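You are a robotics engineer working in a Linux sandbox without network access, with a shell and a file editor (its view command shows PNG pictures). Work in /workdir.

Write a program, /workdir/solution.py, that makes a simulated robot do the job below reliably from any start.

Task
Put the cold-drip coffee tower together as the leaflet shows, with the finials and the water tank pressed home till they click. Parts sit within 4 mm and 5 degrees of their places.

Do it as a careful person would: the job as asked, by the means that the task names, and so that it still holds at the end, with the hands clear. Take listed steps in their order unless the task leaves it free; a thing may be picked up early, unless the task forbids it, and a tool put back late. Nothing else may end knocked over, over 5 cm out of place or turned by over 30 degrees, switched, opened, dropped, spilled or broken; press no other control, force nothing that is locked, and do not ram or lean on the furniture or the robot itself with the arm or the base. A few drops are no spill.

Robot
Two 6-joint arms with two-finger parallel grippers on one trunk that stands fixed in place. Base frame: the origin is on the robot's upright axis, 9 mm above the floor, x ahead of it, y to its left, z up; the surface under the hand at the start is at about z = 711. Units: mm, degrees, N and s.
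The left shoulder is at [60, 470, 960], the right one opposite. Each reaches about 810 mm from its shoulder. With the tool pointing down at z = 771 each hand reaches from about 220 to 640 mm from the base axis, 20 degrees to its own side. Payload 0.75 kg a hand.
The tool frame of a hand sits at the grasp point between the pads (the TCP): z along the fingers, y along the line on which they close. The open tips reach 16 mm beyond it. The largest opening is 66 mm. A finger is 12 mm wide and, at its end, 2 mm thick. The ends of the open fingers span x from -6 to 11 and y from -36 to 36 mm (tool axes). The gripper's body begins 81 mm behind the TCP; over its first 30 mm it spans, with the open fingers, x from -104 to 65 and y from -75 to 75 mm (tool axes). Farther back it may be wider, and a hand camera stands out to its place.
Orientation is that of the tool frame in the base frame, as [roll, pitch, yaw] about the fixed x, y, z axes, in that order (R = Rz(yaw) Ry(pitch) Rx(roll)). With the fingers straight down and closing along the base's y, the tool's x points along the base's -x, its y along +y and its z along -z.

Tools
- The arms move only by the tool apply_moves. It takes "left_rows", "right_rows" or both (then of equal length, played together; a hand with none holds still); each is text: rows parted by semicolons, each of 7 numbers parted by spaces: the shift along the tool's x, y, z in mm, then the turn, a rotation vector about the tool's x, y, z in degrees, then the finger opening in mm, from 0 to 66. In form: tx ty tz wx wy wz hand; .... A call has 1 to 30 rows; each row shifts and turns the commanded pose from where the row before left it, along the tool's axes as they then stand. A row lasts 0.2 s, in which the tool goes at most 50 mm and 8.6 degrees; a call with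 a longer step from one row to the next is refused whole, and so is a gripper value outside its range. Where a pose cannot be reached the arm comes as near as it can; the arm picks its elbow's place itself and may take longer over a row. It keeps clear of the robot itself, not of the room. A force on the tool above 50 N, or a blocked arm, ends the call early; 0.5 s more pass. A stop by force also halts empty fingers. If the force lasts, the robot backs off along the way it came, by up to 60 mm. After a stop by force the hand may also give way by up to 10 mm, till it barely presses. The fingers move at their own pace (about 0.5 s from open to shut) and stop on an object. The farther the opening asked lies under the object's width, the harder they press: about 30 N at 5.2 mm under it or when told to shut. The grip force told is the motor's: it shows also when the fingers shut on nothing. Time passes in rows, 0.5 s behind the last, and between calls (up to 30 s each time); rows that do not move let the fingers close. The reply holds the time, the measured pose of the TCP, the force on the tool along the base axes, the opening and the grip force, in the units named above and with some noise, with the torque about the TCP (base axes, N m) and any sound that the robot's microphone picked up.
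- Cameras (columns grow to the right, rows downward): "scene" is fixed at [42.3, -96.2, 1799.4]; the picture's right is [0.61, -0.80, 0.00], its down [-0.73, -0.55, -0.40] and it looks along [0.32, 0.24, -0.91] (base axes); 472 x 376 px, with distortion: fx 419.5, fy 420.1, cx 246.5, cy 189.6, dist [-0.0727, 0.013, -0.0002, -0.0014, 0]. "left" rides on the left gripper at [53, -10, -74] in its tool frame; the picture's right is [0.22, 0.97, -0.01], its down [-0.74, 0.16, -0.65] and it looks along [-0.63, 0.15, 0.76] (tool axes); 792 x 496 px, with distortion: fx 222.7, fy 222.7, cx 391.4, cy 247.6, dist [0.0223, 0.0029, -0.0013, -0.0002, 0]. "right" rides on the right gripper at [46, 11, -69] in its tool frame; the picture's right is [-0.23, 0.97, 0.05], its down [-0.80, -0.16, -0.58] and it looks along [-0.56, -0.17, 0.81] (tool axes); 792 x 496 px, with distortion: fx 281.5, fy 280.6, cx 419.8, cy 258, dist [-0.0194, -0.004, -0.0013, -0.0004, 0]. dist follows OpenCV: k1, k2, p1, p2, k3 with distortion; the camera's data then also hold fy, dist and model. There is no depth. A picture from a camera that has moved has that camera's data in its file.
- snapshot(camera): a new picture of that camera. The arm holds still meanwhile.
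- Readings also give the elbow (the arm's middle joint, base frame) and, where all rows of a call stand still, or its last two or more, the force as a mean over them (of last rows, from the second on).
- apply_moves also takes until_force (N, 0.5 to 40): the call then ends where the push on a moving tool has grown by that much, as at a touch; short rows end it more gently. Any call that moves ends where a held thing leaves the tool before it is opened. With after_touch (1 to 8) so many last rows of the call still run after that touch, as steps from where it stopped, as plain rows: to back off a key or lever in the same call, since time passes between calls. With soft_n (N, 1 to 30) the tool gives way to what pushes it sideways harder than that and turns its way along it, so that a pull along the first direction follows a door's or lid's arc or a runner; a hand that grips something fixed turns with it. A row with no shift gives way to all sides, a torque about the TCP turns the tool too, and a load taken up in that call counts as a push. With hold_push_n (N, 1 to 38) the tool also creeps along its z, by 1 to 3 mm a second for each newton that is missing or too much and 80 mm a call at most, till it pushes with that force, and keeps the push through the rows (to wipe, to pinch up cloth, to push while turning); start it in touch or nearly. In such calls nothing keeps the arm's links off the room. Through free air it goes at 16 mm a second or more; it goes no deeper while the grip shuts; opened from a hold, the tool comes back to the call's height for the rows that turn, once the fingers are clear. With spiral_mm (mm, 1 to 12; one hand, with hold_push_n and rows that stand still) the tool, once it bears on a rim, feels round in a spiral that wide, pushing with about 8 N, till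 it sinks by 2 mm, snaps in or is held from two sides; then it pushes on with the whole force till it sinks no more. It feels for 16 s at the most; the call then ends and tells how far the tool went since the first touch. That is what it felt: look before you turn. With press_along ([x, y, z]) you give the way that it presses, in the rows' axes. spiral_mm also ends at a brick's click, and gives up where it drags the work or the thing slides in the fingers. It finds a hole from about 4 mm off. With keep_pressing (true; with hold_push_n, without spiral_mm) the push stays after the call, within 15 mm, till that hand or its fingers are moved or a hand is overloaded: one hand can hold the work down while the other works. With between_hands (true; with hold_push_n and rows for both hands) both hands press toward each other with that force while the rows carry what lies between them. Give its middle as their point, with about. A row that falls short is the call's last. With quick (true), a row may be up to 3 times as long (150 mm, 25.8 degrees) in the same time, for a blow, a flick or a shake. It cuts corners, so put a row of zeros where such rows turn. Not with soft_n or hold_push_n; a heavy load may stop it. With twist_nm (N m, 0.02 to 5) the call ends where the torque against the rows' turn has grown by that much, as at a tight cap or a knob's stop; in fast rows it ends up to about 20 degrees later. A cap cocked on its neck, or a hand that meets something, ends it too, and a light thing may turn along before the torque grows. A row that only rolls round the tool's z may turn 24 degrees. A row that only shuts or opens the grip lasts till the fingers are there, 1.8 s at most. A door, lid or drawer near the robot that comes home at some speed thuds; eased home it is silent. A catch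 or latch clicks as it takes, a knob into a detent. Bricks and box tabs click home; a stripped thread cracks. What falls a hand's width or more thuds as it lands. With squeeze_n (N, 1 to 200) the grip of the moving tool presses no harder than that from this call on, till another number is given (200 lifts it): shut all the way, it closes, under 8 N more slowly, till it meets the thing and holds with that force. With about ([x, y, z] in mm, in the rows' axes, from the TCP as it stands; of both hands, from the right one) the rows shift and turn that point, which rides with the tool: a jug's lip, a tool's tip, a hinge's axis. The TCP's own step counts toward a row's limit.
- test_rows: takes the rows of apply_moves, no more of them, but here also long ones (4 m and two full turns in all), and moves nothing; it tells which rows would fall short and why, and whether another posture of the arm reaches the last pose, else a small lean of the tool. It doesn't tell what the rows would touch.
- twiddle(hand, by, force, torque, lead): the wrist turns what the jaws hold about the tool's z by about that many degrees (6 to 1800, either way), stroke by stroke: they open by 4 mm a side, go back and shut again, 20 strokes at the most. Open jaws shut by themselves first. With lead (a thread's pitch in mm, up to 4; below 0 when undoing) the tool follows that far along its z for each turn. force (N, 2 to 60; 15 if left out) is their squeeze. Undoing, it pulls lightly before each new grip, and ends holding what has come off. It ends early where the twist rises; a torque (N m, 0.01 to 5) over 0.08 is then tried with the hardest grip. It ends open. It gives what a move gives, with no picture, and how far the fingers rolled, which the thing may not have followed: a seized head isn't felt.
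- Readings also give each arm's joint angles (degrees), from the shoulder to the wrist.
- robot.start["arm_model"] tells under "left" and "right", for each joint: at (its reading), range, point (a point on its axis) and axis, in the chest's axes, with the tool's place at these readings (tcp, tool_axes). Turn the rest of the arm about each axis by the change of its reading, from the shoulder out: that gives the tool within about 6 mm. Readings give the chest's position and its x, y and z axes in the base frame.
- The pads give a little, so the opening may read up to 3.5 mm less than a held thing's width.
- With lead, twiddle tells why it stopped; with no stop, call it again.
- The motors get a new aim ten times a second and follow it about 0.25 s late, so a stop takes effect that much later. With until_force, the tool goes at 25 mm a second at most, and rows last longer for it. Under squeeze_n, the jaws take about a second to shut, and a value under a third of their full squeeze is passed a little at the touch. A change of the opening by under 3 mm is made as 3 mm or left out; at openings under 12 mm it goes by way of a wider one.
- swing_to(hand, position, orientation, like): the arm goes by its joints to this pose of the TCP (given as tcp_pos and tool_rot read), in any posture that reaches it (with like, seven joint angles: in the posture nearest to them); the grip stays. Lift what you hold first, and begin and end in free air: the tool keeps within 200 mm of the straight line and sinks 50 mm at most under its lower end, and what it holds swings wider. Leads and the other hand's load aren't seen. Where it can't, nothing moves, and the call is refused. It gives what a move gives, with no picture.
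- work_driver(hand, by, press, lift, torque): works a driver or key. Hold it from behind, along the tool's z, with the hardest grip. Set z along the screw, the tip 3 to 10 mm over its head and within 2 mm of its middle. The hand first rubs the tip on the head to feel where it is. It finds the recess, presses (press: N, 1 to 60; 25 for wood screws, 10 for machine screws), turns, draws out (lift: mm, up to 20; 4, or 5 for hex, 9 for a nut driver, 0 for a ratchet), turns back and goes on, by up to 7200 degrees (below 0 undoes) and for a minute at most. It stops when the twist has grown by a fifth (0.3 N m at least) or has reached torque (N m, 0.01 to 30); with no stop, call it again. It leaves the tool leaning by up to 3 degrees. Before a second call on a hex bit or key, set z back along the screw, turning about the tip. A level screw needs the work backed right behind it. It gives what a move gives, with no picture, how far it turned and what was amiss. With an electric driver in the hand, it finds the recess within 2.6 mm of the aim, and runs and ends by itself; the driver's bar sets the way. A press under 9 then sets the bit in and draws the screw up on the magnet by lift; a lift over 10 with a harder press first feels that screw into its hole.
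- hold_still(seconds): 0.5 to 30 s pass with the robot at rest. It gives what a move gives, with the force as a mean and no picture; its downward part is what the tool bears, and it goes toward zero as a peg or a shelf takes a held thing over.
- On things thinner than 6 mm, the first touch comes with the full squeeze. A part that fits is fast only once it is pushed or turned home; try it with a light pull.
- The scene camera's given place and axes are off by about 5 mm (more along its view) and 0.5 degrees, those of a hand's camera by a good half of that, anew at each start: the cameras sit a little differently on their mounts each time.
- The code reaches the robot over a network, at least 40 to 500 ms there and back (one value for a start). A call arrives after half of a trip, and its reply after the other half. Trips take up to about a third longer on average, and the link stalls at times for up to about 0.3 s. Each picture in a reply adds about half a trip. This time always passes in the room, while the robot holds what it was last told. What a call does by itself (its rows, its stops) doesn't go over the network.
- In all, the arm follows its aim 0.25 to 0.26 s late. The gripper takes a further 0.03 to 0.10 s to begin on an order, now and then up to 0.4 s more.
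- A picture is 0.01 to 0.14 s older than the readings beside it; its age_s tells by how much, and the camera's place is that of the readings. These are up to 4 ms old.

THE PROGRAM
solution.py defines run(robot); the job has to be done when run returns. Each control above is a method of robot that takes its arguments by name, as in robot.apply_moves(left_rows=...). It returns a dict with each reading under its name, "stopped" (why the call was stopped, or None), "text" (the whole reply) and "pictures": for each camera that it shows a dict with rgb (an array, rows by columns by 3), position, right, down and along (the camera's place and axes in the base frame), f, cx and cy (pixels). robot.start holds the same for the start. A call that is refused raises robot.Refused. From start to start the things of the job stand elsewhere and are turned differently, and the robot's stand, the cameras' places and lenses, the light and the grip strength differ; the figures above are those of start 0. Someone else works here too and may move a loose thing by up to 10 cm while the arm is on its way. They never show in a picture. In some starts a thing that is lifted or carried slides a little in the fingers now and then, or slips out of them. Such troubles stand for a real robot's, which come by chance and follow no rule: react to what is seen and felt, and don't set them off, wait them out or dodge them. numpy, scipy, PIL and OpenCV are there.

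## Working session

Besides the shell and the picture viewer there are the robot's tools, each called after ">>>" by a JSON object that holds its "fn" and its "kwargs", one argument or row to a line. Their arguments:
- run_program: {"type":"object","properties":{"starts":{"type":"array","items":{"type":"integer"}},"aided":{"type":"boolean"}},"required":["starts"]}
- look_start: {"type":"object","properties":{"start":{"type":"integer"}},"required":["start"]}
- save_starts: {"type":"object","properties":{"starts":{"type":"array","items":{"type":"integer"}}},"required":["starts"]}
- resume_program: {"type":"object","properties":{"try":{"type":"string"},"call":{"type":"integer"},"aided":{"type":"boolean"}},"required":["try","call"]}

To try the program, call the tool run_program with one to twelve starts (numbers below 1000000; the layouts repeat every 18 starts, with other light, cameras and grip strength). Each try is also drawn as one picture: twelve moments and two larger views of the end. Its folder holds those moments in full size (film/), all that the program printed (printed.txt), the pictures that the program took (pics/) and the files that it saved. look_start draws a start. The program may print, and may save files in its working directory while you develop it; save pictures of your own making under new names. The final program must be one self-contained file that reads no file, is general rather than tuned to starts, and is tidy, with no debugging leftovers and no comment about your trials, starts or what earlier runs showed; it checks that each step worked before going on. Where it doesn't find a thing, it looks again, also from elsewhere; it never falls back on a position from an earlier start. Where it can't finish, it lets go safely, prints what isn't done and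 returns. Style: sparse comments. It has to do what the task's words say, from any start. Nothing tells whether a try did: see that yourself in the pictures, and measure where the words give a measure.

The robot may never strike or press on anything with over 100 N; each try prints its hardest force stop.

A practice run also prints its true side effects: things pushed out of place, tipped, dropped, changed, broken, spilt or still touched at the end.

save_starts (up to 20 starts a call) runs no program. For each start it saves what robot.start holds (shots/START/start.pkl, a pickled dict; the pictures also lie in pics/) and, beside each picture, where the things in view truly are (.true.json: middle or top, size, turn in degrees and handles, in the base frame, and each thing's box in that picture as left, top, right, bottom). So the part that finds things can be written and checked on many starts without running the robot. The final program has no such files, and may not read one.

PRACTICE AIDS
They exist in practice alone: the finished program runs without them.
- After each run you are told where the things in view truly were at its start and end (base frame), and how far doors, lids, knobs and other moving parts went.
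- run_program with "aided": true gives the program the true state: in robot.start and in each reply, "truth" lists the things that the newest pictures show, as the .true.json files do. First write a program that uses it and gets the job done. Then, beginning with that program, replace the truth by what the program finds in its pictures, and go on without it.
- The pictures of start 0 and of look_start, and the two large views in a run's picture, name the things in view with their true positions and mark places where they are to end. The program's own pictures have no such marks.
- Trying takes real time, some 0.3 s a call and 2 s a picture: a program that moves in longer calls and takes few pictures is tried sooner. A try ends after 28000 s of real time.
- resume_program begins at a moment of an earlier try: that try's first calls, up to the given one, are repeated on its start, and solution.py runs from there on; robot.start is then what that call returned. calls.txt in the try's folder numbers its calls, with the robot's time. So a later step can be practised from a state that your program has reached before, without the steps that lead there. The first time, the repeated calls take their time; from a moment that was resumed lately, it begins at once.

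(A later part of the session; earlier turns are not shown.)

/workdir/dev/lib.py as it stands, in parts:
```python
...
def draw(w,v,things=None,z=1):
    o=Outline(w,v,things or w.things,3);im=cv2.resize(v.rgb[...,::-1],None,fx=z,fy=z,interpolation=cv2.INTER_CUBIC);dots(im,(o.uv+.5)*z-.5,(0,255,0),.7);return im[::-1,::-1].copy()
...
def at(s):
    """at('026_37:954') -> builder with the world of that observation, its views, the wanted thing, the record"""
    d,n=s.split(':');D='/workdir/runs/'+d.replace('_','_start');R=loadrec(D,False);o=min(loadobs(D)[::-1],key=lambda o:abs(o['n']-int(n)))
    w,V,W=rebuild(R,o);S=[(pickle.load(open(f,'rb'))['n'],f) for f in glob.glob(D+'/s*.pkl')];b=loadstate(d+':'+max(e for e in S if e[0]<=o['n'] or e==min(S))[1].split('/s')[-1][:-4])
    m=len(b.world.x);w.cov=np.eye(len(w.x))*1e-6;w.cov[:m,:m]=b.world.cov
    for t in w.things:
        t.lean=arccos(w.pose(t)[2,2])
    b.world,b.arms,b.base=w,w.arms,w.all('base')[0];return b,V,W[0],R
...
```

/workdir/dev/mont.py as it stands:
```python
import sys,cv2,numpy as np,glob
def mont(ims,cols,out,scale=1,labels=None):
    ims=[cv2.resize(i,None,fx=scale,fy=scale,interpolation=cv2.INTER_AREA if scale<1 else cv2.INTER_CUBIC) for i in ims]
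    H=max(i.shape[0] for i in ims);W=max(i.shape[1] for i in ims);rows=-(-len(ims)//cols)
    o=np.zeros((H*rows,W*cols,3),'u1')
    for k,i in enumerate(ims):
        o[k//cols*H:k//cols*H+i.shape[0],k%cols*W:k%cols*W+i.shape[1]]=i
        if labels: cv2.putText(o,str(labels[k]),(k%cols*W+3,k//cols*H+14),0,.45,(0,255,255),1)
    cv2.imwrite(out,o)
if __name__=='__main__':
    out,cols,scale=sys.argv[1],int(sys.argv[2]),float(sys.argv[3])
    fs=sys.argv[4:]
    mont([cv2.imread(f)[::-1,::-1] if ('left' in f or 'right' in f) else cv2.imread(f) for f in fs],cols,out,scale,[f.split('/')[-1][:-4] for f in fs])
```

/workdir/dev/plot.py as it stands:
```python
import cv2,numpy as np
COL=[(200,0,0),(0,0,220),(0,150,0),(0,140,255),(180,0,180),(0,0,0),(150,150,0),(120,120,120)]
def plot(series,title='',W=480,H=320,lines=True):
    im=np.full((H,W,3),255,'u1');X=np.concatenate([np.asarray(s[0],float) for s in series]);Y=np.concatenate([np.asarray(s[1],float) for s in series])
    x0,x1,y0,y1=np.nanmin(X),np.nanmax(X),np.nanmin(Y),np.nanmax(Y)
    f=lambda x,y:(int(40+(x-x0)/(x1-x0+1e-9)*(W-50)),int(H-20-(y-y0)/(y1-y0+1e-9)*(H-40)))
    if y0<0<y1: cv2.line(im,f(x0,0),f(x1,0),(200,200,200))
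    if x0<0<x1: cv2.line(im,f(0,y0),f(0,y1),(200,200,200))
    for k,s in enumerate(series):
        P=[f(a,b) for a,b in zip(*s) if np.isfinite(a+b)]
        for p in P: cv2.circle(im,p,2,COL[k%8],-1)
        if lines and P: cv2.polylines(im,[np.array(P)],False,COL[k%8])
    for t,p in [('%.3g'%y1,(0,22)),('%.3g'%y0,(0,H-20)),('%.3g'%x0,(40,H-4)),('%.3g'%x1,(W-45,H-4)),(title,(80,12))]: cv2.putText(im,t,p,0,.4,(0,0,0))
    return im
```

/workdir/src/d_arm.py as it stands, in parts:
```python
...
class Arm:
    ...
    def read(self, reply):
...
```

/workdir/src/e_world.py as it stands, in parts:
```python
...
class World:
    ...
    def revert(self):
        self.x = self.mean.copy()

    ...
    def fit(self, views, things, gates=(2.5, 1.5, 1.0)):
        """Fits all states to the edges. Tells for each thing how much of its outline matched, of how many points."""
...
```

```bash
cd /workdir; cat src/h_job.py | sed -n 420,800p
```

```text
                return
        raise Lost(thing)

    def pick(self, thing, grasp, station):
        world, side, arm = self.world, grasp.side, self.arms[grasp.side]

        def tool():
            return facing(thing, world.pose(thing), station.pose @ inverse(station.grip)) @ station.grip

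        def wanted():
            return gap(world.tool(side), tool())[:3]

        self.hover(side, station)
        arm.rest()
        self.confirm(thing, side)
        arm.opening = station.opening
        back, lift = station.slide, gap(station.pose, station.above)[:3]
        clear = world.cloud(thing)[:, 2].max() + 22 - tool()[2, 3]
        self.glide(side, shifted(tool(), back + min(clear, lift[2]) * UP), 10)
        self.confirm(thing, side)
        if not back.any() and wanted()[2] < -25:
            self.glide(side, shifted(tool(), 10 * UP), 6)
        if not self.inch(side, lambda: wanted() + back, -UP, 6) and wanted()[2] < min(-3, grasp.pad - 11):
            thing.failed.append(grasp)
            self.glide(side, station.above, 9)
            return
        if back.any():
            self.inch(side, wanted, -unit(back), 6, firm=True)
        local = inverse(world.tool(side)) @ tool() @ inverse(grasp.pose)
        arm.grip(0)
        log("  grip %.1f of %.1f" % (arm.width, grasp.width), shown(local, inverse(grasp.pose)))
        self.feel(thing)
        local[1, 3] -= apply(local @ grasp.pose, 10 * UP)[1]
        world.put(thing, local, np.full(6, 1e-3), hand=side)
        world.jolt([thing], gap(inverse(grasp.pose), inverse(station.grip)) * [0, 0, 0, 0.5, 0.5, 0.5], grasp.pad * UP)
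        start = world.tool(side)
        if norm(back) > 20:
            self.glide(side, shifted(start, back + 6 * UP), 5)
        elif norm(lift[:2]) > 25:
            self.glide(side, shifted(start, 22 * UP), 6)
        self.glide(side, shifted(start, lift), 9)
        self.sight(thing, [side], 1.5)

    def unclicked(self):
        """How many clicks are still to be heard from the parts in the tower and in the hands."""
        due = sum(thing.kind in CLICKS for thing in self.world.things if thing.built or thing.hand)
        return max(0, due - sum(arm.clicks for arm in self.arms.values()))

    def press(self, side, farthest, sway=0.0):
        """Bears down harder and harder till it clicks, holding the tool's line or rocking about it."""
        arm, line = self.arms[side], self.world.tool(side)
        for step in range(18):
            off = gap(self.world.tool(side), line)
            if not self.unclicked() or arm.stopped or off[2] > farthest or (arm.force[2] > HARDEST_PUSH - 2 and not sway):
                break
            off[:3] += line[:3, 0] * sway * (-1) ** step * (step > 6)
            arm.bear_down(min(4.5, (HARDEST_PUSH - arm.force[2]) / 2), off * [0.7, 0.7, 0, 0.7, 0.7, 0.7])
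            log("      press", shown(self.world.tool(side), line), arm.force, arm.width, "" if self.unclicked() else "snap", arm.stopped or "")
        # An arm that lets up fully springs back and can pull the part out again.
        arm.relax(5)
        log("      eased", shown(self.world.tool(side), line), arm.force, self.unclicked())

    def tamp(self, thing):
        """Presses a finial home with both fingertips on its top, since it only clicks while it stands straight."""
        world, planner = self.world, Planner(self.world, thing, self.mat)
        upright = [option._replace(cost=20 * arccos(-option.grasp.pose[2, 2]) + 4 * self.rng.random()) for option in planner.bare]
        option = planner.best(upright, self.seat_pose(thing.seat))
        if not option:
            return
        side, station, tips = option.grasp.side, option.stations[0], 17 * UP
        top = apply(self.seat_pose(thing.seat), thing.shape.height * world.scale * UP)
        log("  TAMP", side, arccos(-station.pose[2, 2]) / DEG, station.pose[:3, 0])
        self.hover(side, station)
        self.arms[side].grip(0.85 * thing.shape.radius * world.scale)
        self.glide(side, shifted(station.pose, top + 10 * UP - apply(station.pose, tips)), 6)
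        self.inch(side, lambda: top - UP - apply(world.tool(side), tips), -UP, 3)
        self.press(side, 8, 2)
        self.arms[side].relax()
        self.glide(side, station.above, 9)
        self.arms[side].grip(WIDEST)

    def insert(self, thing, station, seat, eyes):
        """Lowers a held part into its seat, drawing back and looking afresh whenever it meets a rim."""
        world, side, arm = self.world, thing.hand, self.arms[thing.hand]
        tower = self.tower() if seat.host else []
        for peck in range(PECKS):
            goal = facing(thing, self.seat_pose(seat), station.pose @ world.local(thing))
            height = np.clip(self.offset(thing, seat)[2], 0, seat.depth) + 8
            self.glide(side, shifted(goal, height * UP) @ inverse(world.local(thing)), 8)
            self.sight(thing, eyes, 0.6 if peck else 0.3, tower)
            if norm(self.offset(thing, seat)[3:]) > 1.2 * DEG:
                self.glide(side, shifted(goal, (height - 1) * UP) @ inverse(world.local(thing)), 4)
            probe = self.rng.normal(size=3) * [1, 1, 0] * min(0.25 * peck, 0.9) * bool(seat.depth)
            entered = self.inch(side, lambda: probe + max(seat.depth - 4, 0) * UP - self.offset(thing, seat)[:3], -UP, 2.5)
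            if not (entered and self.inch(side, lambda: -self.offset(thing, seat)[:3], -UP, 6, firm=True)):
                arm.relax()
            world.jolt(self.tower(), doubt(0.5, 0.05, 0.02, 0.3))
            self.feel(thing)
            log("  at", peck, shown(world.pose(thing), goal))
            if self.offset(thing, seat)[2] < max(3 + 0.3 * peck, seat.depth / 2):
                if not seat.host:
                    return True
                if thing.kind in CLICKS:
                    self.press(side, self.offset(thing, seat)[2] + 6)
                    return True
                if seat.host.kind in CLICKS and self.unclicked():
                    self.press(side, 15)
                    world.jolt([seat.host], doubt(0.2, 3, 0.2, 0.2))
                    return True
                self.sight(thing, eyes, 0.3, tower)
                log("  seen at", self.offset(thing, seat) / [1, 1, 1, DEG, DEG, DEG])
                guided = seat.depth > 9 and self.offset(thing, seat)[2] < 3 + 2 * peck
                if guided or self.sits(thing, seat, (0.6 + 0.08 * peck) * TOLERANCES[thing.kind]):
                    return True
        return False

    def place(self, thing, station, seat):
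        world, grasp, side, arm = self.world, thing.grasp, thing.hand, self.arms[thing.hand]
        self.hover(side, station)
        mouth = self.seat_pose(seat)[:3, 3] + seat.depth * UP
        eyes = HANDS if seat.host and self.watch(other(side), mouth, [station.q]) else [side]
        arm.rest()
        for part in self.tower():
            world.loosen(part.index, doubt(0.3, 0.1, 0.15, 0.1))
        self.sight(thing, eyes, 1.5, self.tower() if seat.host else [])
        if not self.insert(thing, station, seat, eyes):
            thing.failed.append(grasp)
            self.glide(side, station.above, 9)
            return
        pose, lift = world.pose(thing), gap(station.pose, station.above)[:3]
        clicked = thing.kind in CLICKS and not self.unclicked()
        arm.grip(station.opening)
        if thing.kind in CLICKS:
            arm.relax()
            log("      let go", shown(world.pose(thing), pose), arm.force)
        if seat.host:
            world.put(thing, pose, doubt(1.5, 2, 1.5, 1), on=seat.host)
        else:
            settle(world, thing, landing(world, thing, seat.offset))
        away = shifted(world.tool(side), station.slide)
        if station.slide.any():
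            self.glide(side, shifted(away, 2 * UP), 5)
        self.glide(side, shifted(away, lift), 9)
        arm.grip(WIDEST)
        if seat.host:
            seen = self.observe([self.look(eye) for eye in eyes], thing, self.tower())
            log("  end", self.offset(thing, seat) / [1, 1, 1, DEG, DEG, DEG])
            thing.seat = seat
            thing.built = clicked or (seen and self.sits(thing, seat, TOLERANCES[thing.kind]))
        for part in [thing] * 3 + world.all(thing.kind):
            if part.kind == "finial" and part.built and self.unclicked():
                self.tamp(part)

    def move(self, thing, seat):
        """Takes a part to its seat or to a spot from which it can get there; with no seat, out of the way."""
        def plan():
            planner = Planner(self.world, thing, self.mat)
            return planner.plan(self.seat_pose(seat), seat.depth, self.rng) if seat else planner.park()

        direct = False
        if not thing.hand:
            option, spot = plan()
            log(thing.kind.upper(), option.grasp.side, "lean %d" % round(arccos(-option.grasp.pose[2, 2]) / DEG), "up" * int(option.grasp.pose[2, 0] > 0.01), "cost %.1f" % option.cost, "skew %d" % (norm(gap(option.grasp.pose, option.stations[0].grip)[3:]) / DEG))
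            thing.grasp, direct = option.grasp, spot is None
            self.pick(thing, option.grasp, option.stations[0])
        if thing.hand:
            option, spot = plan()
            log("  to", "seat" if spot is None else ("RELAY", spot[:3, 3], spot[2, 2]))
            # Neither a spot nor a grasp that falls short of the seat may be chosen over and over.
            if seat and spot is not None:
                thing.waits.append(spot)
                thing.failed += [thing.grasp] * 4 * direct
            self.place(thing, option.stations[-1], seat if spot is None else Seat(None, spot, 0))

    def push(self, thing):
        """Slides a part out of a tight spot with shut fingers."""
        world, stroke = self.world, Planner(self.world, thing, self.mat).stroke()
        if not stroke:
            return
        side, arm, start, way = stroke.side, self.arms[stroke.side], stroke.start, unit(stroke.shift)
        log("  PUSH", side, stroke.shift, stroke.drags)
        self.travel(side, HOME)
        arm.grip(0)
        self.hover(side, stroke)
        self.glide(side, shifted(start, 25 * UP), 9)
        free = self.inch(side, lambda: gap(world.tool(side), start)[:3], -UP, 6)
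        if stroke.drags:
            arm.bear_down(7, np.zeros(6))
        for _ in range(3 * (gap(start, world.tool(side))[2] < 5)):
            if not (free or stroke.drags):
                self.glide(side, shifted(world.tool(side), 2 * UP), 4)
            end = stroke.end + gap(start, world.tool(side))[2] * UP
            if self.inch(side, lambda: end - apply(world.tool(side), 16 * UP), way, 5, firm=True) or arm.stopped:
                break
            free = False
        world.carry([thing], frame(None, gap(start, world.tool(side))[:3] * [1, 1, 0]))
        if stroke.drags:
            arm.relax()
            self.withdraw(side)
        else:
            self.glide(side, shifted(start, 20 * UP), 6)
            self.glide(side, stroke.above, 9)

    def in_the_way(self, thing):
        """The loose neighbour that keeps the hands off a part, if there is one."""
        world, blocker = self.world, None
        bound = 0 if thing.hand else Planner(world, thing, self.mat).effort() - 2 * DETOUR
        for near in world.things if bound > 0 else []:
            if near.kind in SHAPES and not near.built and 0 < norm(gap(world.pose(near), world.pose(thing))[:2]) < 200:
                effort = Planner(world, thing, self.mat, near).effort()
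                if effort < bound and Planner(world, near, self.mat).effort() < WORST:
                    blocker, bound = near, effort
        return blocker

    def hemmed_in(self):
        """Builds the tower in thought, and returns a part that it would put out of easy reach, if there is one."""
        trial = copy.deepcopy(self, {id(self.robot): None})
        for kind in itertools.takewhile(lambda kind: kind not in self.missing(), self.loose()):
            thing, seat = trial.choose(kind)
            real = self.world.things[trial.world.things.index(thing)]
            now, later = (Planner(world, part, self.mat).effort() for world, part in ((self.world, real), (trial.world, thing)))
            if later > now + 2 * DETOUR:
                return real
            trial.world.put(thing, trial.seat_pose(seat), doubt(1, 1, 1, 1))
            thing.built = True
        return None

    def withdraw(self, side):
        """Raises a hand till it is free."""
        arm, world = self.arms[side], self.world
        room, tool = Room(world, side), world.tool(side)
        for rise in range(0, 200, 20):
            if room.clearance(world.joints(side, shifted(tool, rise * UP), arm.q), arm.width, self.load(side)) > 22:
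                break
        if rise:
            self.glide(side, shifted(tool, rise * UP), 9)

    def seek_in_hand(self, thing):
        """Looks afresh for a part that the fingers still feel."""
        world, side = self.world, thing.hand
        eyes = HANDS if self.watch(other(side), world.middle(thing), steep=20) else [side]
        self.arms[side].rest()
        views = [self.look(eye) for eye in eyes]
        world.put(thing, self.search_hand(thing, views), doubt(1.5, 1.5, 2, 2), hand=side)
        thing.grasp = thing.grasp._replace(width=self.arms[side].width + 0.5)
        log("  refound", shown(world.local(thing), inverse(thing.grasp.pose)))
        self.observe(views, thing)

    def recover(self, thing):
        """Finds a thing again that was moved or has slipped, keeping high over all the places where it may be."""
        world = self.world
        middle, height = world.middle(thing), np.ptp(world.cloud(thing)[:, 2])
        track = np.linspace(middle, thing.felt_at if thing.hand else middle, 12)
        log("  LOST", thing.kind, middle, thing.hand)
        if thing.hand and self.arms[thing.hand].width > SHUT:
            self.seek_in_hand(thing)
            self.withdraw(thing.hand)
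            return
        print("Looking afresh for the %s%s." % (thing.kind, ", which has slipped from the fingers" * bool(thing.hand)))
        if thing.built:
            height = max(world.cloud(part)[:, 2].max() for part in self.tower()) - world.table
        else:
            world.things.remove(thing)
        area = grid((-200, 201), (-200, 201), 20).reshape(-1, 3)
        world.shunned = [area[norm(area) < 90 + thing.shape.radius] + np.r_[middle[:2], world.table + height]]
        try:
            for side, arm in self.arms.items():
                if not arm.opening and not self.held(side):
                    arm.grip(arm.width + 12)
                self.withdraw(side)
                if 0 < arm.opening < WIDEST:
                    arm.grip(WIDEST)
            if thing.built:
                self.seek_tower()
            elif found := self.seek(thing.kind, track):
                # If it lay there all along, the grasp was at fault.
                unmoved = thing.grasp and not thing.hand and norm(world.middle(found) - middle) < 6
                found.failed = thing.failed + [thing.grasp] * bool(unmoved)
            elif thing.kind in FIXTURES:
                thing.vouched = True
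                world.things.append(thing)
        except Lost as lost:
            self.recover(*lost.args)
        finally:
            world.shunned = []

    def inspect(self, thing):
        """Makes sure that a part that stands freely in the tower hasn't been knocked out of its place."""
        views = self.looks_at(self.world.middle(thing), 40)
        self.world.loosen(thing.index, doubt(3, 0.2, 0.3, 1))
        seen = not views or self.observe(views, thing, self.tower())
        log("  inspected", self.offset(thing, thing.seat)[:3])
        thing.built = seen and self.sits(thing, thing.seat, TOLERANCES[thing.kind] + 0.9)
        if not seen:
            raise Lost(thing)

    def advance(self, kind):
        """Makes the next move toward getting a part of this kind into the tower."""
        if all(thing.built for thing in self.world.all(kind)) and not self.seek(kind, self.world.pose(self.base)[:3, 3]):
            raise Trouble("the %s is nowhere in sight" % kind)
        thing, seat = self.choose(kind)
        mover = self.held("left") or self.held("right") or self.in_the_way(thing) or thing
        regrasp = mover.hand and any(grasp is mover.grasp for grasp in mover.failed)
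        try:
            self.move(mover, seat if mover is thing and not regrasp else None)
        except Trouble as trouble:
            log("  TROUBLE", trouble)
            if mover.vouched and not mover.hand:
                self.world.doubted.append((mover.kind, self.world.middle(mover)))
                with contextlib.suppress(Trouble):
                    self.push(mover)
            raise Lost(mover) from trouble

    def loose(self):
        return list((Counter(ORDER) - Counter(thing.kind for thing in self.tower())).elements())

    def build(self):
        attempts, clearings, shaken = Counter(), ATTEMPTS, True
        for loose in iter(self.loose, []):
            try:
                idle = not any(map(self.held, HANDS))
                hemmed = shaken and idle and clearings and self.hemmed_in()
                if hemmed:
                    clearings -= 1
                    with contextlib.suppress(Trouble):
                        self.move(hemmed, None)
                        continue
                attempts[len(loose)] += 1
                if attempts[len(loose)] > ATTEMPTS:
                    raise Trouble("the %s does not go into its place" % loose[0])
                # Till the filter shelf is on, whatever falls can hit the beaker.
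                if idle and "filter shelf" in loose[:4 if shaken else 1] and "beaker" not in loose:
                    self.inspect(*self.world.all("beaker"))
                shaken = False
                self.advance(self.loose()[0])
            except Lost as lost:
                shaken = True
                self.recover(*lost.args)

    def finish(self):
        """Sets down whatever is still held, and takes the hands clear."""
        for side, arm in self.arms.items():
            with contextlib.suppress(Trouble, Lost, self.robot.Refused):
                if self.held(side):
                    self.withdraw(side)
                    self.move(self.held(side), None)
            with contextlib.suppress(Trouble, Lost, self.robot.Refused):
                thing = self.held(side)
                if thing:
                    self.inch(side, lambda: (self.world.table - self.world.cloud(thing)[:, 2].min()) * UP, -UP, 8)
                    self.world.things.remove(thing)
                if arm.opening < WIDEST:
                    arm.grip(span(arm.width))
                self.withdraw(side)
                self.travel(side, HOME)

    def undone(self):
        return (["a %s is not in place" % kind for kind in self.loose()]
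                + ["a finial or the tank has not clicked home"] * bool(self.unclicked()))


def run(robot):
    builder = Builder(robot)
    try:
        builder.survey()
        builder.build()
    except Exception as trouble:
        print("Giving up:", repr(trouble))
    if builder.base:
        builder.finish()
    undone = builder.undone()
    print("Not done: " + "; ".join(undone) if undone else "The tower is complete.")
```

```bash
cd /workdir; grep -n "saved\|TROUBLE\|== " runs/046_start164/log.txt | tail -30; grep -n "saved 6" -A90 runs/046_start164/log.txt | head -150
```

```text
2:78/103 saved 0
40:116/179 saved 1
74:151/230 saved 2
107:185/287 saved 3
148:226/350 saved 4
187:277/421 saved 5
228:318/494 saved 6
427:479/528 TROUBLE the cup does not go into its place
228:318/494 saved 6
229-318/494 CUP right lean 10  cost 1.3 skew 0
230-325/494   obs cup 1.12 tower 1.00 
231-325/494    near
232-326/516     glide [-0.1 -1.2 -0.8  0.3 -0.3  0.1] [1.1 0.2 1.7] 
233-327/516   obs cup 1.01 tower 1.00 
234-327/516    near
235-328/518       inch [  0.2   0.3 -18.4] step 6.0 owed -0.1 [-2.9 -4.7  1.6] 
236-329/519       inch [  0.   -0.3 -12.8] step 6.0 owed 0.3 [-2.5 -5.2  0.7] 
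237-330/520       inch [ 0.1 -0.5 -6.9] step 6.0 owed 0.4 [-0.6  0.   1.3] 
238-331/522       inch [-0.7  0.1 -4.4] step 3.5 owed 1.3 [0.3 1.4 1.7] 
239-332/523       inch [-0.   0.7 -1.8] step 2.2 owed 0.5 [0.  0.5 0.7] 
240-333/524       inch [-0.9 -1.7  1.1] step 2.1 owed -0.5 [-1.7 -5.3  1. ] 
241-334/525   grip 54.1 of 54.5 [ 2.1  0.4 -1.5 -0.   0.4 -0.3]
242-335/528     glide [-1.1  0.3  0.3  0.  -0.1  0.2] [ 0.1 -0.5 -4.3] 
243-336/528   obs cup 0.99 tower 1.00 
244-336/528   in hand [ 2.3 -0.4 -1.1  0.5  0.6 -0.4]
245-336/528   to seat
246-344/528     searched 0.78 0.79
247-344/528     searched 0.44 0.44
248-344/528   obs cup 0.44 tower 0.78 BAD
249-344/528     searched 0.78 0.77
250-344/528     searched 0.44 0.44
251-344/528   obs cup 0.44 tower 0.78 BAD
252-344/528     searched 0.78 0.78
253-344/528     searched 0.44 0.44
254-344/528   obs cup 0.44 tower 0.78 BAD
255-344/528   LOST cup [ 351.1 -108.2  929.3] right
256-349/528   refound [ 1.8 -0.4 -1.3  0.5  0.5 -0.4]
257-349/528   obs cup 0.99 tower 1.00 
258-349/528   to seat
259-354/528     searched 0.81 0.81
260-354/528     searched 0.42 0.42
261-354/528   obs cup 0.42 tower 0.81 BAD
262-354/528     searched 0.81 0.81
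263-354/528     searched 0.42 0.43
264-354/528   obs cup 0.42 tower 0.81 BAD
265-354/528     searched 0.81 0.82
266-354/528     searched 0.42 0.42
267-354/528   obs cup 0.42 tower 0.81 BAD
268-354/528   LOST cup [ 351.5 -108.5  929.3] right
269-359/528   refound [ 2.2 -0.1 -1.6  0.4  0.7 -0.3]
270-359/528   obs cup 0.93 tower 1.00 
271-359/528   to seat
272-364/528     searched 0.81 0.81
273-364/528     searched 0.38 0.38
274-364/528   obs cup 0.38 tower 0.81 BAD
275-364/528     searched 0.81 0.82
276-364/528     searched 0.39 0.40
277-364/528   obs cup 0.39 tower 0.81 BAD
278-364/528     searched 0.81 0.81
279-364/528     searched 0.39 0.39
280-364/528   obs cup 0.39 tower 0.81 BAD
281-364/528   LOST cup [ 351.5 -108.6  929.3] right
282-369/528   refound [ 1.9 -0.3 -1.4  0.7  0.5 -0.4]
283-369/528   obs cup 0.96 tower 1.00 
284-369/528   to seat
285-374/528     searched 0.80 0.80
286-374/528     searched 0.41 0.40
287-374/528   obs cup 0.41 tower 0.80 BAD
288-374/528     searched 0.80 0.83
289-374/528     searched 0.44 0.46
290-374/528   obs cup 0.44 tower 0.80 BAD
291-374/528     searched 0.80 0.80
292-374/528     searched 0.44 0.44
293-374/528   obs cup 0.44 tower 0.80 BAD
294-374/528   LOST cup [ 351.5 -108.6  929.2] right
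295-379/528   refound [ 2.2 -0.2 -1.5  0.4  0.9 -0.3]
296-379/528   obs cup 0.98 tower 1.00 
297-379/528   to seat
298-384/528     searched 0.83 0.81
299-384/528     searched 0.39 0.39
300-384/528   obs cup 0.39 tower 0.83 BAD
301-384/528     searched 0.83 0.81
302-384/528     searched 0.40 0.39
303-384/528   obs cup 0.40 tower 0.83 BAD
304-384/528     searched 0.83 0.81
305-384/528     searched 0.41 0.40
306-384/528   obs cup 0.41 tower 0.83 BAD
307-384/528   LOST cup [ 351.5 -108.6  929.2] right
308-389/528   refound [ 2.2 -0.2 -1.6  0.5  0.7 -0.4]
309-389/528   obs cup 0.99 tower 1.00 
310-389/528   to seat
311-394/528     searched 0.82 0.81
312-394/528     searched 0.40 0.42
313-394/528   obs cup 0.40 tower 0.82 BAD
314-394/528     searched 0.82 0.80
315-394/528     searched 0.41 0.41
316-394/528   obs cup 0.41 tower 0.82 BAD
317-394/528     searched 0.82 0.81
318-394/528     searched 0.42 0.44
```

```bash
cd /workdir; cat dev/lib.py | head -120; sed -n 335,350p runs/046_start164/calls.txt | cut -c1-200; ls runs/046_start164/pics | sed -n 1,400p | grep -E "^(33|34)" 
```

```text
import sys,glob,pickle,json,time,collections
sys.path.insert(0,'/workdir/dev')
for _f in sorted(glob.glob(__import__('os').environ.get('SRC','/workdir/src')+'/*.py')): exec(compile(open(_f).read(),_f,'exec'))
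from mont import mont
from plot import plot
np.set_printoptions(precision=2,suppress=True,linewidth=200)
NAME={'tower base':'base','cork coaster':'coaster','coffee beaker':'beaker','long tower post':'long post','short tower post':'short post','filter shelf':'filter shelf','valve shelf':'valve shelf','grounds cup':'cup','steel sieve':'sieve','drip spreader':'spreader','drip valve':'valve','tank lid':'lid','brass finial':'finial','water tank':'tank'}
SC=dict(zip([0,1,2,3,4,5,6,7,8,9,10,11,13,14,15,16,17],np.array([1.034, 0.968, 0.979, 0.983, 0.982, 1.041, 1.034, 1.011, 0.964, 0.914, 0.934, 0.923, 1.032, 0.998, 0.929, 1.043, 0.918])*170/164))
def vcrop(v,at,half,n=380,axes=None):
    at=np.array(at,float);z=unit(at-v.pose[:3,3]);x=unit(np.cross(z,UP));y=np.cross(z,x)
    if axes is not None: x,y=axes
    g=np.linspace(-half,half,n);uv=v.project(at+g[None,:,None]*x+g[:,None,None]*y).astype('f4')
    im=cv2.remap(np.ascontiguousarray(v.rgb[...,::-1]),uv,None,cv2.INTER_CUBIC)
    e=v.pose[:3,3].copy();nn=np.cross(x,y)
    def to(P):
        d=P-e;Q=e+d*(((at-e)@nn)/(d@nn))[:,None]-at;return (np.c_[Q@x,Q@y]/half+1)*(n-1)/2
    return im,to
def dots(im,uv,col,r=1):
    for p in uv:
        if np.abs(p).max()<1e4: cv2.circle(im,(int(p[0]*16),int(p[1]*16)),int(r*16),col,-1,cv2.LINE_AA,4)
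def loadrec(d,pics=True):
    out=[]
    with open(d+'/rec.pkl','rb') as f:
        while 1:
            try: n,k,r=pickle.load(f)
            except Exception: return out
            if pics:
                for p in r['pictures'].values(): p['rgb']=cv2.imdecode(p['rgb'],1)
            out.append((n,k,r))
def loadworld(d,upto=None):
    R=loadrec(d)
    class Ro: start=R[0][2]
    w=World({h:Arm(Ro,h) for h in HANDS});V=[]
    for n,k,r in R[:upto]:
        if 'left_force' in r:
            for a in w.arms.values(): a.read(r)
        elif k.get('camera') in HANDS: V.append(w.view(k['camera'],r['pictures'][k['camera']]))
    return w,V,R[0][2].get('truth')
def truepose(t,sc):
    n=NAME[t['name']];T=frame(rot_z(t['yaw']*DEG),t['centre'])@frame(None,[0,-15.5*sc*('shelf' in n),-SHAPES[n].height*sc/2]);return n,T
def draw(w,v,things=None,z=1):
    o=Outline(w,v,things or w.things,3);im=cv2.resize(v.rgb[...,::-1],None,fx=z,fy=z,interpolation=cv2.INTER_CUBIC);dots(im,(o.uv+.5)*z-.5,(0,255,0),.7);return im[::-1,::-1].copy()
def loadobs(d):
    out=[]
    with open(d+'/obs.pkl','rb') as f:
        while 1:
            try: out.append(pickle.load(f))
            except Exception: return out
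def rebuild(R,o):
    class Ro: start={**R[0][2],'pictures':{h:dict(right=[1,0,0],down=[0,1,0],along=[0,0,1],position=[0,0,0]) for h in HANDS}}
    w=World({h:Arm(Ro,h) for h in HANDS})
    for h in HANDS: w.arms[h].mount=o['mounts'][h]
    w.x=o['x'].copy();w.mean=w.x.copy();w.cov=np.eye(len(w.x))*1e-8
    for k,i,a,h,b in o['things']:
        t=Thing(k,w.shape(k),i);t.anchor,t.hand,t.built=a,h,b;w.things.append(t)
    V=[]
    for side,n,pose,post,slack in o['views']:
        r=next(R[j][2] for j in range(n,-1,-1) if 'left_force' in R[j][2])
        for a in w.arms.values(): a.read(r)
        p=dict(R[n][2]['pictures'][side]);p['rgb']=cv2.imdecode(p['rgb'],1);v=w.view(side,p);v.slack=slack;w.aim(v);V.append(v)
    return w,V,[w.things[i] for i in o['wanted']]
def loadstate(s):
    st=pickle.load(open('/workdir/runs/'+s.split(':')[0].replace('_','_start')+'/s%s.pkl'%(s+':0').split(':')[1],'rb'));b=Builder.__new__(Builder);b.robot=None;b.arms={}
    for h,d in st['arms'].items(): a=b.arms[h]=Arm.__new__(Arm);a.clicks=0;vars(a).update(d)
    w=b.world=World(b.arms);w.x,w.mean,w.cov=st['x'],st['mean'],st['cov']
    for d in st['things']: t=Thing(d['kind'],w.shape(d['kind']),d['index']);vars(t).update(d);w.things.append(t)
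    b.rng=np.random.default_rng(1);b.base=w.things[0];b.region=st['region'];b.mat=st['mat'];b.sweeps=0;return b
def at(s):
    """at('026_37:954') -> builder with the world of that observation, its views, the wanted thing, the record"""
    d,n=s.split(':');D='/workdir/runs/'+d.replace('_','_start');R=loadrec(D,False);o=min(loadobs(D)[::-1],key=lambda o:abs(o['n']-int(n)))
    w,V,W=rebuild(R,o);S=[(pickle.load(open(f,'rb'))['n'],f) for f in glob.glob(D+'/s*.pkl')];b=loadstate(d+':'+max(e for e in S if e[0]<=o['n'] or e==min(S))[1].split('/s')[-1][:-4])
    m=len(b.world.x);w.cov=np.eye(len(w.x))*1e-6;w.cov[:m,:m]=b.world.cov
    for t in w.things:
        t.lean=arccos(w.pose(t)[2,2])
    b.world,b.arms,b.base=w,w.arms,w.all('base')[0];return b,V,W[0],R
def snaps(w,R,lo,hi):
    V=[]
    for n in range(lo,hi+1):
        if R[n][0]=='snapshot':
            r=next(R[j][2] for j in range(n,-1,-1) if 'left_force' in R[j][2]);side=R[n][1]['camera']
            for a in w.arms.values(): a.read(r)
            p=dict(R[n][2]['pictures'][side]);p['rgb']=cv2.imdecode(p['rgb'],1);V.append(w.view(side,p));V[-1].n=n
    return V
335 528.7 s apply_moves
336 529.0 s snapshot
337 533.9 s apply_moves
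338 535.1 s apply_moves
339 536.4 s swing_to
340 537.6 s swing_to
341 540.4 s swing_to
342 541.6 s hold_still
343 542.0 s snapshot
344 542.5 s snapshot
345 549.8 s swing_to
346 551.4 s swing_to
347 552.7 s hold_still
348 553.0 s snapshot
349 553.5 s snapshot
350 556.5 s swing_to
334_left.json
334_left.png
335_right.json
335_right.png
337_left.json
337_left.png
338_right.json
338_right.png
```

```bash
cd /workdir; cat src/c_view.py src/e_world.py
```

```text
# ---------------------------------------------------------------- pictures

TONES = np.array([[0.58, 0.58, 0.58], [1.0, -1.0, 0], [0.58, 0.58, -1.16]], np.float32)


def camera_pose(picture):
    u, _, v = np.linalg.svd(np.array([picture["right"], picture["down"], picture["along"]]).T)
    return frame(u @ v, picture["position"])


def sample(image, uv, method=cv2.INTER_LINEAR):
    flat = uv.reshape(-1, 2).astype(np.float32)
    flat = np.vstack([flat, np.zeros((-len(flat) % 1024 or 1024, 2), np.float32)]).reshape(-1, 1024, 2)
    out = cv2.remap(image, flat, None, method, borderMode=cv2.BORDER_REPLICATE).reshape(-1, *image.shape[2:])
    return out[:uv.size // 2].reshape(uv.shape[:-1] + image.shape[2:])


class View:
    """One picture from a hand camera, its lens and its edges."""

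    def __init__(self, side, picture, postures):
        self.side, self.postures = side, postures
        self.pose = camera_pose(picture)
        self.slack = np.zeros(6)
        self.rgb = np.ascontiguousarray(picture["rgb"], np.uint8)
        self.size = np.array(self.rgb.shape[1::-1])
        self.focal = np.array([picture["f"], picture.get("fy", picture["f"])])
        self.centre = np.array([picture["cx"], picture["cy"]])
        self.dist = np.array(picture.get("dist", np.zeros(5)), float)
        self.lens = np.r_[self.focal, self.centre, self.dist, 1.3 * norm(self.size / 2 / self.focal) ** 2].tolist()
        self.robot_depth = None
        self.claimed = np.zeros(self.rgb.shape[:2], np.uint8)
        self.noise, thin = self.thin_edges()
        self.fields = {0: thin}

    @property
    def eye(self):
        return self.pose[:3, 3]

    def project(self, points):
        back = inverse(self.pose).astype(points.dtype)
        x, y, z = back[:3, :3] @ points.reshape(-1, 3).T + back[:3, 3:]
        z = np.maximum(z, 1e-3)
        x, y = (x / z).clip(-2.6, 2.6), (y / z).clip(-1.8, 1.8)
        fx, fy, cx, cy, k1, k2, p1, p2, k3, rim = self.lens
        r2 = x * x + y * y
        limited = np.minimum(r2, rim)
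        k = 1 + limited * (k1 + limited * (k2 + limited * k3)) + 2 * (p1 * y + p2 * x)
        return np.stack([(x * k + p2 * r2) * fx + cx, (y * k + p1 * r2) * fy + cy], -1).reshape(*points.shape[:-1], 2)

    def rays(self, step):
        grid = np.dstack(np.meshgrid(*(np.arange(0.0, n + step, step) for n in self.size)))
        flat = cv2.undistortPoints(((grid - self.centre) / self.focal).reshape(-1, 1, 2), np.eye(3), self.dist)
        return unit(np.dstack([flat.reshape(grid.shape), np.ones(grid.shape[:2])])) @ self.pose[:3, :3].T

    def shows(self, points, uv):
        return norm(points - self.eye.astype(points.dtype)) < sample(self.robot_depth, uv / 4, cv2.INTER_NEAREST)

    def unclaimed(self, uv):
        return sample(self.claimed, uv, cv2.INTER_NEAREST) == 0

    def busy(self):
        """At a quarter of the picture's size, where there are clear edges that nothing has claimed."""
        strong = cv2.inRange(self.fields[0], (78, 78), (178, 178)) == self.claimed
        return cv2.dilate(strong.astype(np.uint8), np.ones((5, 5), np.uint8))[::4, ::4].astype(np.float32)

    def normals(self, points, tangents, uv):
        along = unit(self.project(points + 0.2 * tangents) - uv)
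        return np.stack([along[..., 1], -along[..., 0]], -1)

    def thin_edges(self):
        """The picture's grain, and its edges as (cos, sin) of twice their normal's angle."""
        image = cv2.GaussianBlur(cv2.transform(16 * np.sqrt(self.rgb + np.float32(12)), TONES), (0, 0), 0.7)
        gx, gy = (cv2.Scharr(image, -1, *d, scale=1 / 32) for d in ((1, 0), (0, 1)))
        xx, yy, xy = (cv2.transform(a * b, np.ones((1, 3))) for a, b in ((gx, gx), (gy, gy), (gx, gy)))
        lit = image[..., 0] >= np.median(image[::4, ::4, 0])
        noise = max(0.6, np.sqrt(np.percentile((xx + yy)[lit][::7], 35)))
        field = cv2.GaussianBlur(np.dstack([xx - yy, 2 * xy]), (0, 0), 0.6) / np.float32(noise ** 2)
        power, angle = cv2.cartToPolar(field[..., 0], field[..., 1])
        grid = np.dstack(np.meshgrid(*(np.arange(n, dtype=np.float32) for n in self.size)))
        step = np.dstack([np.cos(angle / 2), np.sin(angle / 2)])
        ridge = (power >= sample(power, grid + step)) & (power >= sample(power, grid - step))
        return noise, (128.5 + 127 * field * (ridge / (power + 12))[..., None]).astype(np.uint8)

    def support(self, uv, normals, blur):
        """From -1 to 1: how well edges within about blur pixels agree with these normals."""
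        if blur not in self.fields:
            field = cv2.GaussianBlur(self.fields[0] - np.float32(128), (0, 0), blur) * (2.5 * blur)
            size = cv2.magnitude(field[..., 0], field[..., 1]) / 127
            self.fields[blur] = (128.5 + field / np.maximum(1, size)[..., None]).astype(np.uint8)
        field = (sample(self.fields[blur], uv) - np.float32(128)) / 127
        nx, ny = normals[..., 0], normals[..., 1]
        return field[..., 0] * (nx * nx - ny * ny) + field[..., 1] * 2 * nx * ny

    def crossings(self, uv, normals, reach, keep=4):
        """Offsets and strengths of the edges that cross each normal."""
        offsets = np.arange(-reach - 1.25, reach + 1.3, 0.5)
        tangents = normals[:, ::-1] * [1, -1]
        at = (uv[:, None, None] + offsets[:, None, None] * normals[:, None, None]
              + np.array([-1.8, -0.6, 0.6, 1.8])[:, None] * tangents[:, None, None])
        strip = sample(cv2.GaussianBlur(self.rgb.astype(np.float32), (0, 0), 0.6), at) @ TONES.T
        profile = strip.mean(2)
        across = norm(profile[:, 3:] - profile[:, :-3]) / 1.5
        along = norm(strip[:, 2:-3, 3] - strip[:, 2:-3, 0]) / 3.6
        gain = 8 / np.sqrt(profile[:, 2:-3, 0] / 1.74 + 12) / self.noise
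        a, b, c = across[:, :-2], across[:, 1:-1], across[:, 2:]
        strength = b * gain
        strength *= (b > a) & (b >= c) & (strength > 1.6) & (along * gain < 0.35 * strength + 0.7)
        place = offsets[2:-3] + 0.25 + 0.25 * (a - c) / np.minimum(a - 2 * b + c, -1e-6) * (strength > 0)
        best = np.argsort(-np.minimum(strength, 6) / (2 + np.abs(place)), axis=1)[:, :keep]
        return np.take_along_axis(place, best, 1), np.take_along_axis(strength, best, 1)


# ---------------------------------------------------------------- what is where

SCALE, TABLE = 0, 1
ARM_STATES = {"left": np.arange(2, 19), "right": np.arange(19, 36)}
# Joint offsets, shift and tilt of the arm's foot, shift and turn of its camera.
ARM_DOUBT = np.r_[np.radians([0.8, 0.5, 0.5, 2.5, 1.3, 2.7]), 4, 3, 1.5, [0.3 * DEG] * 2, 3, 3, 3, [0.2 * DEG] * 3]
VIEW_DOUBT = np.r_[[0.2] * 3, [0.07 * DEG] * 3]


def doubt(shift, rise, tilt, spin):
    return np.array([shift, shift, rise, tilt * DEG, tilt * DEG, spin * DEG])


class Thing:
    """A part or fixture. Its states are small motions from its anchor, which rides with the hand that holds it."""

    def __init__(self, kind, shape, index):
        self.kind, self.shape, self.index = kind, shape, index
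        self.anchor, self.lean, self.failed, self.waits = np.eye(4), 0.0, [], []
        self.hand = self.grasp = self.seat = self.felt_at = None
        self.built = self.vouched = False


class Outline:
    """The edge points that a view should show, and how they move with the world's states."""

    def __init__(self, world, view, things, spacing=4):
        world.aim(view)
        self.view = view
        poses = {thing: world.pose(thing, view.postures) for thing in world.things}
        parts = [self.trace(thing, poses[thing], world.scale, spacing) for thing in things]
        points, tangents, curve = (np.concatenate(column) for column in zip(*parts))
        owner = np.repeat(np.arange(len(things)), [len(part[0]) for part in parts])
        uv = view.project(points)
        normals = view.normals(points, tangents, uv)
        seen = np.flatnonzero(~world.hidden(points, view.eye, poses))
        # Where the edges of two things run together, neither can claim what the picture shows.
        pairs = seen[cKDTree(np.c_[uv, 8 * normals * normals[:, :1]][seen]).query_pairs(2.8, output_type="ndarray")]
        seen = np.setdiff1d(seen, pairs[owner[pairs[:, 0]] != owner[pairs[:, 1]]])
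        points, self.uv, self.normals, self.owner = points[seen], uv[seen], normals[seen], owner[seen]
        slope = (view.project(points[:, None] + 0.05 * np.eye(3)) - self.uv[:, None]).transpose(0, 2, 1) / 0.05
        wrench = np.dstack([slope, np.cross(points[:, None], slope)])
        camera = world.camera_motion(view)
        self.motion = np.zeros((len(points), 2, len(world.x) + 6))
        for i in np.unique(self.owner):
            rows, thing = self.owner == i, things[i]
            self.motion[rows, :, :-6] = wrench[rows] @ (world.thing_motion(thing, view.postures) - camera)
            self.motion[rows, :, SCALE] = (slope[rows] * (points[rows] - poses[thing][:3, 3])[:, None]).sum(2) / world.scale
            if thing.hand != view.side:
                self.motion[rows, :, -6:] = -wrench[rows] @ lever(-view.eye)
        _, group, count = np.unique(self.owner * 100 + curve[seen], return_inverse=True, return_counts=True)
        self.pixels = norm((slope * self.normals[..., None]).sum(1))
        rough = np.array([thing.shape.rough for thing in things])[self.owner]
        self.weight = 1 / ((0.4 ** 2 + (rough * self.pixels) ** 2) * (1 + count[group] / 12))

    def trace(self, thing, pose, scale, spacing):
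        points, tangents, curve = thing.shape.edges(unapply(pose, self.view.eye) / scale)
        points = apply(pose, points * scale)
        uv = self.view.project(points)
        length = np.cumsum(np.r_[0, spacing, np.minimum(norm(np.diff(uv, axis=0)), spacing)])
        keep = (np.diff(length // spacing) > 0) & self.view.shows(points, uv)
        return points[keep], tangents[keep] @ pose[:3, :3].T, curve[keep]

    def measure(self, reach):
        self.offsets, self.strengths = self.view.crossings(self.uv, self.normals, reach)
        rows = (self.motion * self.normals[..., None]).sum(1)
        self.columns = np.flatnonzero(rows[:, :-6].any(0))
        self.rows, self.motion = np.c_[rows[:, self.columns], rows[:, -6:]], None

    def match(self, step, gate):
        """Each point's distance to its likeliest edge, and how much to trust it."""
        miss = self.offsets - (self.rows @ step)[:, None]
        best = (np.minimum(self.strengths, 10) ** 0.7 * np.exp(-0.5 * (miss / gate) ** 2)).argmax(1)[:, None]
        miss, strength = (np.take_along_axis(a, best, 1)[:, 0] for a in (miss, self.strengths))
        return miss, strength ** 2 / (strength ** 2 + 9) / (1 + (1.3 * miss / gate) ** 2) ** 2


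class World:
    """One Gaussian belief over the kit's scale, the table, the arms' errors and every thing's pose."""

    def __init__(self, arms):
        self.arms, self.things, self.shunned, self.doubted = arms, [], [], []
        self.casts = {side: np.zeros(3) for side in arms}
        self.mean = np.r_[1.01, 719, np.zeros(34)]
        self.cov = np.diag(np.r_[0.05, 8, ARM_DOUBT, ARM_DOUBT] ** 2)
        self.x, self.posterior = self.mean.copy(), self.cov

    @property
    def scale(self):
        return self.x[SCALE]

    @property
    def table(self):
        return self.x[TABLE]

    def all(self, kind):
        return [thing for thing in self.things if thing.kind == kind]

    def postures(self):
        return {side: arm.q for side, arm in self.arms.items()}

    def shape(self, kind):
        return SHAPES.get(kind) or board(*np.divide(FIXTURES[kind], self.scale if kind == "leaflet" else 1))

    def add(self, kind):
        self.things.append(Thing(kind, self.shape(kind), len(self.x) + np.arange(6)))
        self.mean, self.x, self.cov = (np.pad(a, (0, 6)) for a in (self.mean, self.x, self.cov))
        return self.things[-1]

    def put(self, thing, pose, sigmas, hand=None, on=None):
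        """Forgets where a thing was. It now is about at pose: in a hand, on another thing or on the table."""
        thing.anchor, thing.hand = pose, hand
        tie = np.zeros((6, len(self.x)))
        if on:
            arm = pose[:3, 3] - self.pose(on)[:3, 3]
            tie[:, on.index], tie[:3, SCALE] = lever(arm), arm / self.scale
        elif not hand:
            tie[2, [SCALE, TABLE]] = (pose[2, 3] - self.table) / self.scale, 1
        i, shared = thing.index, tie @ self.cov
        self.x[i], self.mean[i] = 0, tie @ (self.mean - self.x)
        self.cov[i], self.cov[:, i] = shared, shared.T
        self.cov[np.ix_(i, i)] = shared @ tie.T + np.diag(sigmas ** 2)

    def carry(self, things, motion):
        for thing in things:
            thing.anchor = motion @ self.local(thing)
            self.x[thing.index] = self.mean[thing.index] = 0

    def loosen(self, index, sigmas):
        self.cov[index, index] += np.square(sigmas)

    def jolt(self, things, sigmas, about=None):
        """Allows for things having moved as one, turning about a point or else the first one's foot."""
        about = self.local(things[0])[:3, 3] if about is None else about
        motion = np.zeros((len(self.x), 6))
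        for thing in things:
            motion[thing.index] = lever(self.local(thing)[:3, 3] - about) * sigmas
        self.cov = self.cov + motion @ motion.T

    def commit(self):
        self.mean, self.cov = self.x.copy(), self.posterior

    def revert(self):
        self.x = self.mean.copy()

    def footing(self, side):
        errors = self.x[ARM_STATES[side]]
        return frame(turn([*errors[9:11], 0]), SHOULDER[side] + errors[6:9]) @ frame(None, -SHOULDER[side])

    def tool(self, side, q=None):
        q = self.arms[side].q if q is None else q
        return self.footing(side) @ chain(side, q + self.x[ARM_STATES[side][:6]])[0]

    def joints(self, side, pose, near=np.zeros(6)):
        return joints(side, inverse(self.footing(side)) @ pose, near) - self.x[ARM_STATES[side][:6]]

    def mount(self, side):
        return nudged(self.arms[side].mount, self.x[ARM_STATES[side][11:]])

    def local(self, thing):
        return nudged(thing.anchor, self.x[thing.index])

    def pose(self, thing, postures=None):
        if thing.hand:
            return self.tool(thing.hand, (postures or self.postures())[thing.hand]) @ self.local(thing)
        return self.local(thing)

    def cloud(self, thing):
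        return apply(self.pose(thing), thing.shape.cloud * self.scale)

    def middle(self, thing):
        return apply(self.pose(thing), thing.shape.middle * self.scale)

    def aim(self, view):
        view.pose = nudged(self.tool(view.side, view.postures[view.side]) @ self.mount(view.side), view.slack)

    def tool_motion(self, side, q):
        """The tool's twist about the base origin for a unit change of each state."""
        out, i = np.zeros((6, len(self.x))), ARM_STATES[side]
        _, points, axes = chain(side, q + self.x[i[:6]])
        out[:, i[:6]] = np.vstack([np.cross(points, axes).T, axes.T])
        out[:, i[6:11]] = lever(-SHOULDER[side])[:, :5]
        return out

    def rider_motion(self, side, q, local, index):
        tool, out = self.tool(side, q), self.tool_motion(side, q)
        out[:, index] = lever(-apply(tool, local[:3, 3])) @ np.kron(np.eye(2), tool[:3, :3])
        return out

    def camera_motion(self, view):
        side = view.side
        return self.rider_motion(side, view.postures[side], self.mount(side), ARM_STATES[side][11:])

    def thing_motion(self, thing, postures):
        if thing.hand:
            return self.rider_motion(thing.hand, postures[thing.hand], self.local(thing), thing.index)
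        out = np.zeros((6, len(self.x)))
        out[:, thing.index] = lever(-self.local(thing)[:3, 3])
        return out

    def hidden(self, points, eye, poses):
        out, rays = np.zeros(len(points), bool), unit(points - eye)
        for thing, pose in poses.items():
            shape = thing.shape
            middle = apply(pose, shape.middle * self.scale) - eye
            near = ~out & ((rays @ middle).clip(0) ** 2 >= middle @ middle - (shape.extent * self.scale) ** 2)
            if near.any() and not shape.clear:
                out[near] = shape.hides(unapply(pose, points[near]) / self.scale, unapply(pose, eye) / self.scale)
        return out

    def view(self, side, picture):
        arm, postures = self.arms[side], self.postures()
        postures[side] = arm.joints_at(camera_pose(picture) @ inverse(arm.mount))
        view = View(side, picture, postures)
        self.aim(view)
        rays = view.rays(4)
        margin = 2 + np.sqrt(np.diag(self.cov)[ARM_STATES[side][11:14]].mean())
        depth = PLATE.depth(view.eye, rays, 4)
        for hand, q in postures.items():
            solids = hand_solids(self.tool(hand, q), self.arms[hand].width)
            for solid, pose in solids[:2 * len(FINGER)] if hand == side else solids + link_solids(hand, q):
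                depth = np.minimum(depth, solid.depth(unapply(pose, view.eye), rays @ pose[:3, :3], margin))
        view.robot_depth = np.pad(depth[2:-2, 2:-2], 2).astype(np.float32)
        return view

    def support(self, views, things, blur):
        """For each thing, the sum of edge support along its outline, and how many points of that are seen from near."""
        total = np.zeros((2, len(things)))
        for view in views:
            outline = Outline(self, view, things)
            near = outline.pixels > 0.6
            for row, values in zip(total, (view.support(outline.uv, outline.normals, blur) * near, near)):
                row += np.bincount(outline.owner, values, len(things))
        return total

    def search(self, views, things, cov, rng):
        """Moves the states, within their doubt, to where the things' outlines lie on edges."""
        outlines = [o for o in (Outline(self, view, things, 6) for view in views) if len(o.uv)]
        if not outlines:
            return
        root = np.linalg.cholesky(cov)
        spread = [o.motion[..., :-6] @ root for o in outlines]
        count = sum(len(s) for s in spread)
        _, size, ways = np.linalg.svd(np.vstack(spread).reshape(2 * count, -1), full_matrices=False)
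        size, ways = size[:7] / np.sqrt(count) + 1e-6, ways[:7]
        best = np.zeros((1, len(ways)))
        for blur, scatter, tries in ((5, np.inf, 3000), (3, 4, 1000), (3, 2, 600), (1.5, 1.2, 600), (1.5, 0.6, 300)):
            if blur > max(1.5, size[0]):
                continue
            step = 1.3 if len(best) == 1 else np.minimum(0.8, scatter / size)
            guesses = np.vstack([best, np.resize(best, (tries, len(ways))) + rng.normal(size=(tries, len(ways))) * step])
            score = sum(o.view.support(o.uv + np.tensordot(guesses, s @ ways.T, (1, 2)), o.normals, blur).sum(1)
                        for o, s in zip(outlines, spread)) / count - 0.003 * (guesses ** 2).sum(1)
            best = guesses[np.argsort(-score)[:20]]
        self.x = self.x + root @ (best[0] @ ways)

    def fit(self, views, things, gates=(2.5, 1.5, 1.0)):
        """Fits all states to the edges. Tells for each thing how much of its outline matched, of how many points."""
        n = len(self.x)
        prior = block_diag(np.linalg.inv(self.cov), *[np.diag(VIEW_DOUBT ** -2)] * len(views))
        for gate in gates:
            outlines = []
            for k, view in enumerate(views):
                outline = Outline(self, view, things)
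                if len(outline.uv):
                    outline.measure(2 * gate + 1)
                    outlines.append((outline, np.r_[outline.columns, n + 6 * k + np.arange(6)]))
            so_far = np.concatenate([self.x - self.mean] + [view.slack for view in views])
            step = np.zeros(len(so_far))
            for _ in range(5):
                info, pull = prior.copy(), -prior @ (so_far + step)
                matched, count = np.zeros((2, len(things)))
                for outline, i in outlines:
                    miss, trust = outline.match(step[i], gate)
                    weighted = outline.rows.T * trust * outline.weight
                    info[np.ix_(i, i)] += weighted @ outline.rows
                    pull[i] += weighted @ miss
                    matched += np.bincount(outline.owner, trust, len(things))
                    count += np.bincount(outline.owner, None, len(things))
                step += np.linalg.solve(info, pull)
            self.x = self.x + step[:n]
            for view, change in zip(views, step[n:].reshape(-1, 6)):
                view.slack = view.slack + change
                self.aim(view)
        cov = np.linalg.inv(info)[:n, :n]
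        self.posterior = (cov + cov.T) / 2
        return {thing: (m / max(c, 1), c) for thing, m, c in zip(things, matched, count)}
```

```bash
cd /workdir/dev; export OMP_NUM_THREADS=1 OPENBLAS_NUM_THREADS=1; cat > /tmp/t.py <<'E'
exec(open('/workdir/dev/lib.py').read())
b,V,t,R=at('046_164:344')
w=b.world
print(t.kind,[v.side for v in V])
ims=[draw(w,v,None,1.5) for v in V]
cv2.imwrite('/workdir/v/a.png',np.vstack(ims))
for v in V:
    print(v.side,v.noise,v.eye, w.fit([v],[t]));w.revert()
E
python3 /tmp/t.py
```

```text
cup ['left', 'right']
left 1.1850576 [186.77  45.07 945.89] {<__main__.Thing object at 0x7fb35ed4c410>: (np.float64(0.2784905748836402), np.float64(126.0))}
right 1.0010103 [ 297.38 -144.05 1018.21] {<__main__.Thing object at 0x7fb35ed4c410>: (np.float64(0.37762216320982944), np.float64(453.0))}
```

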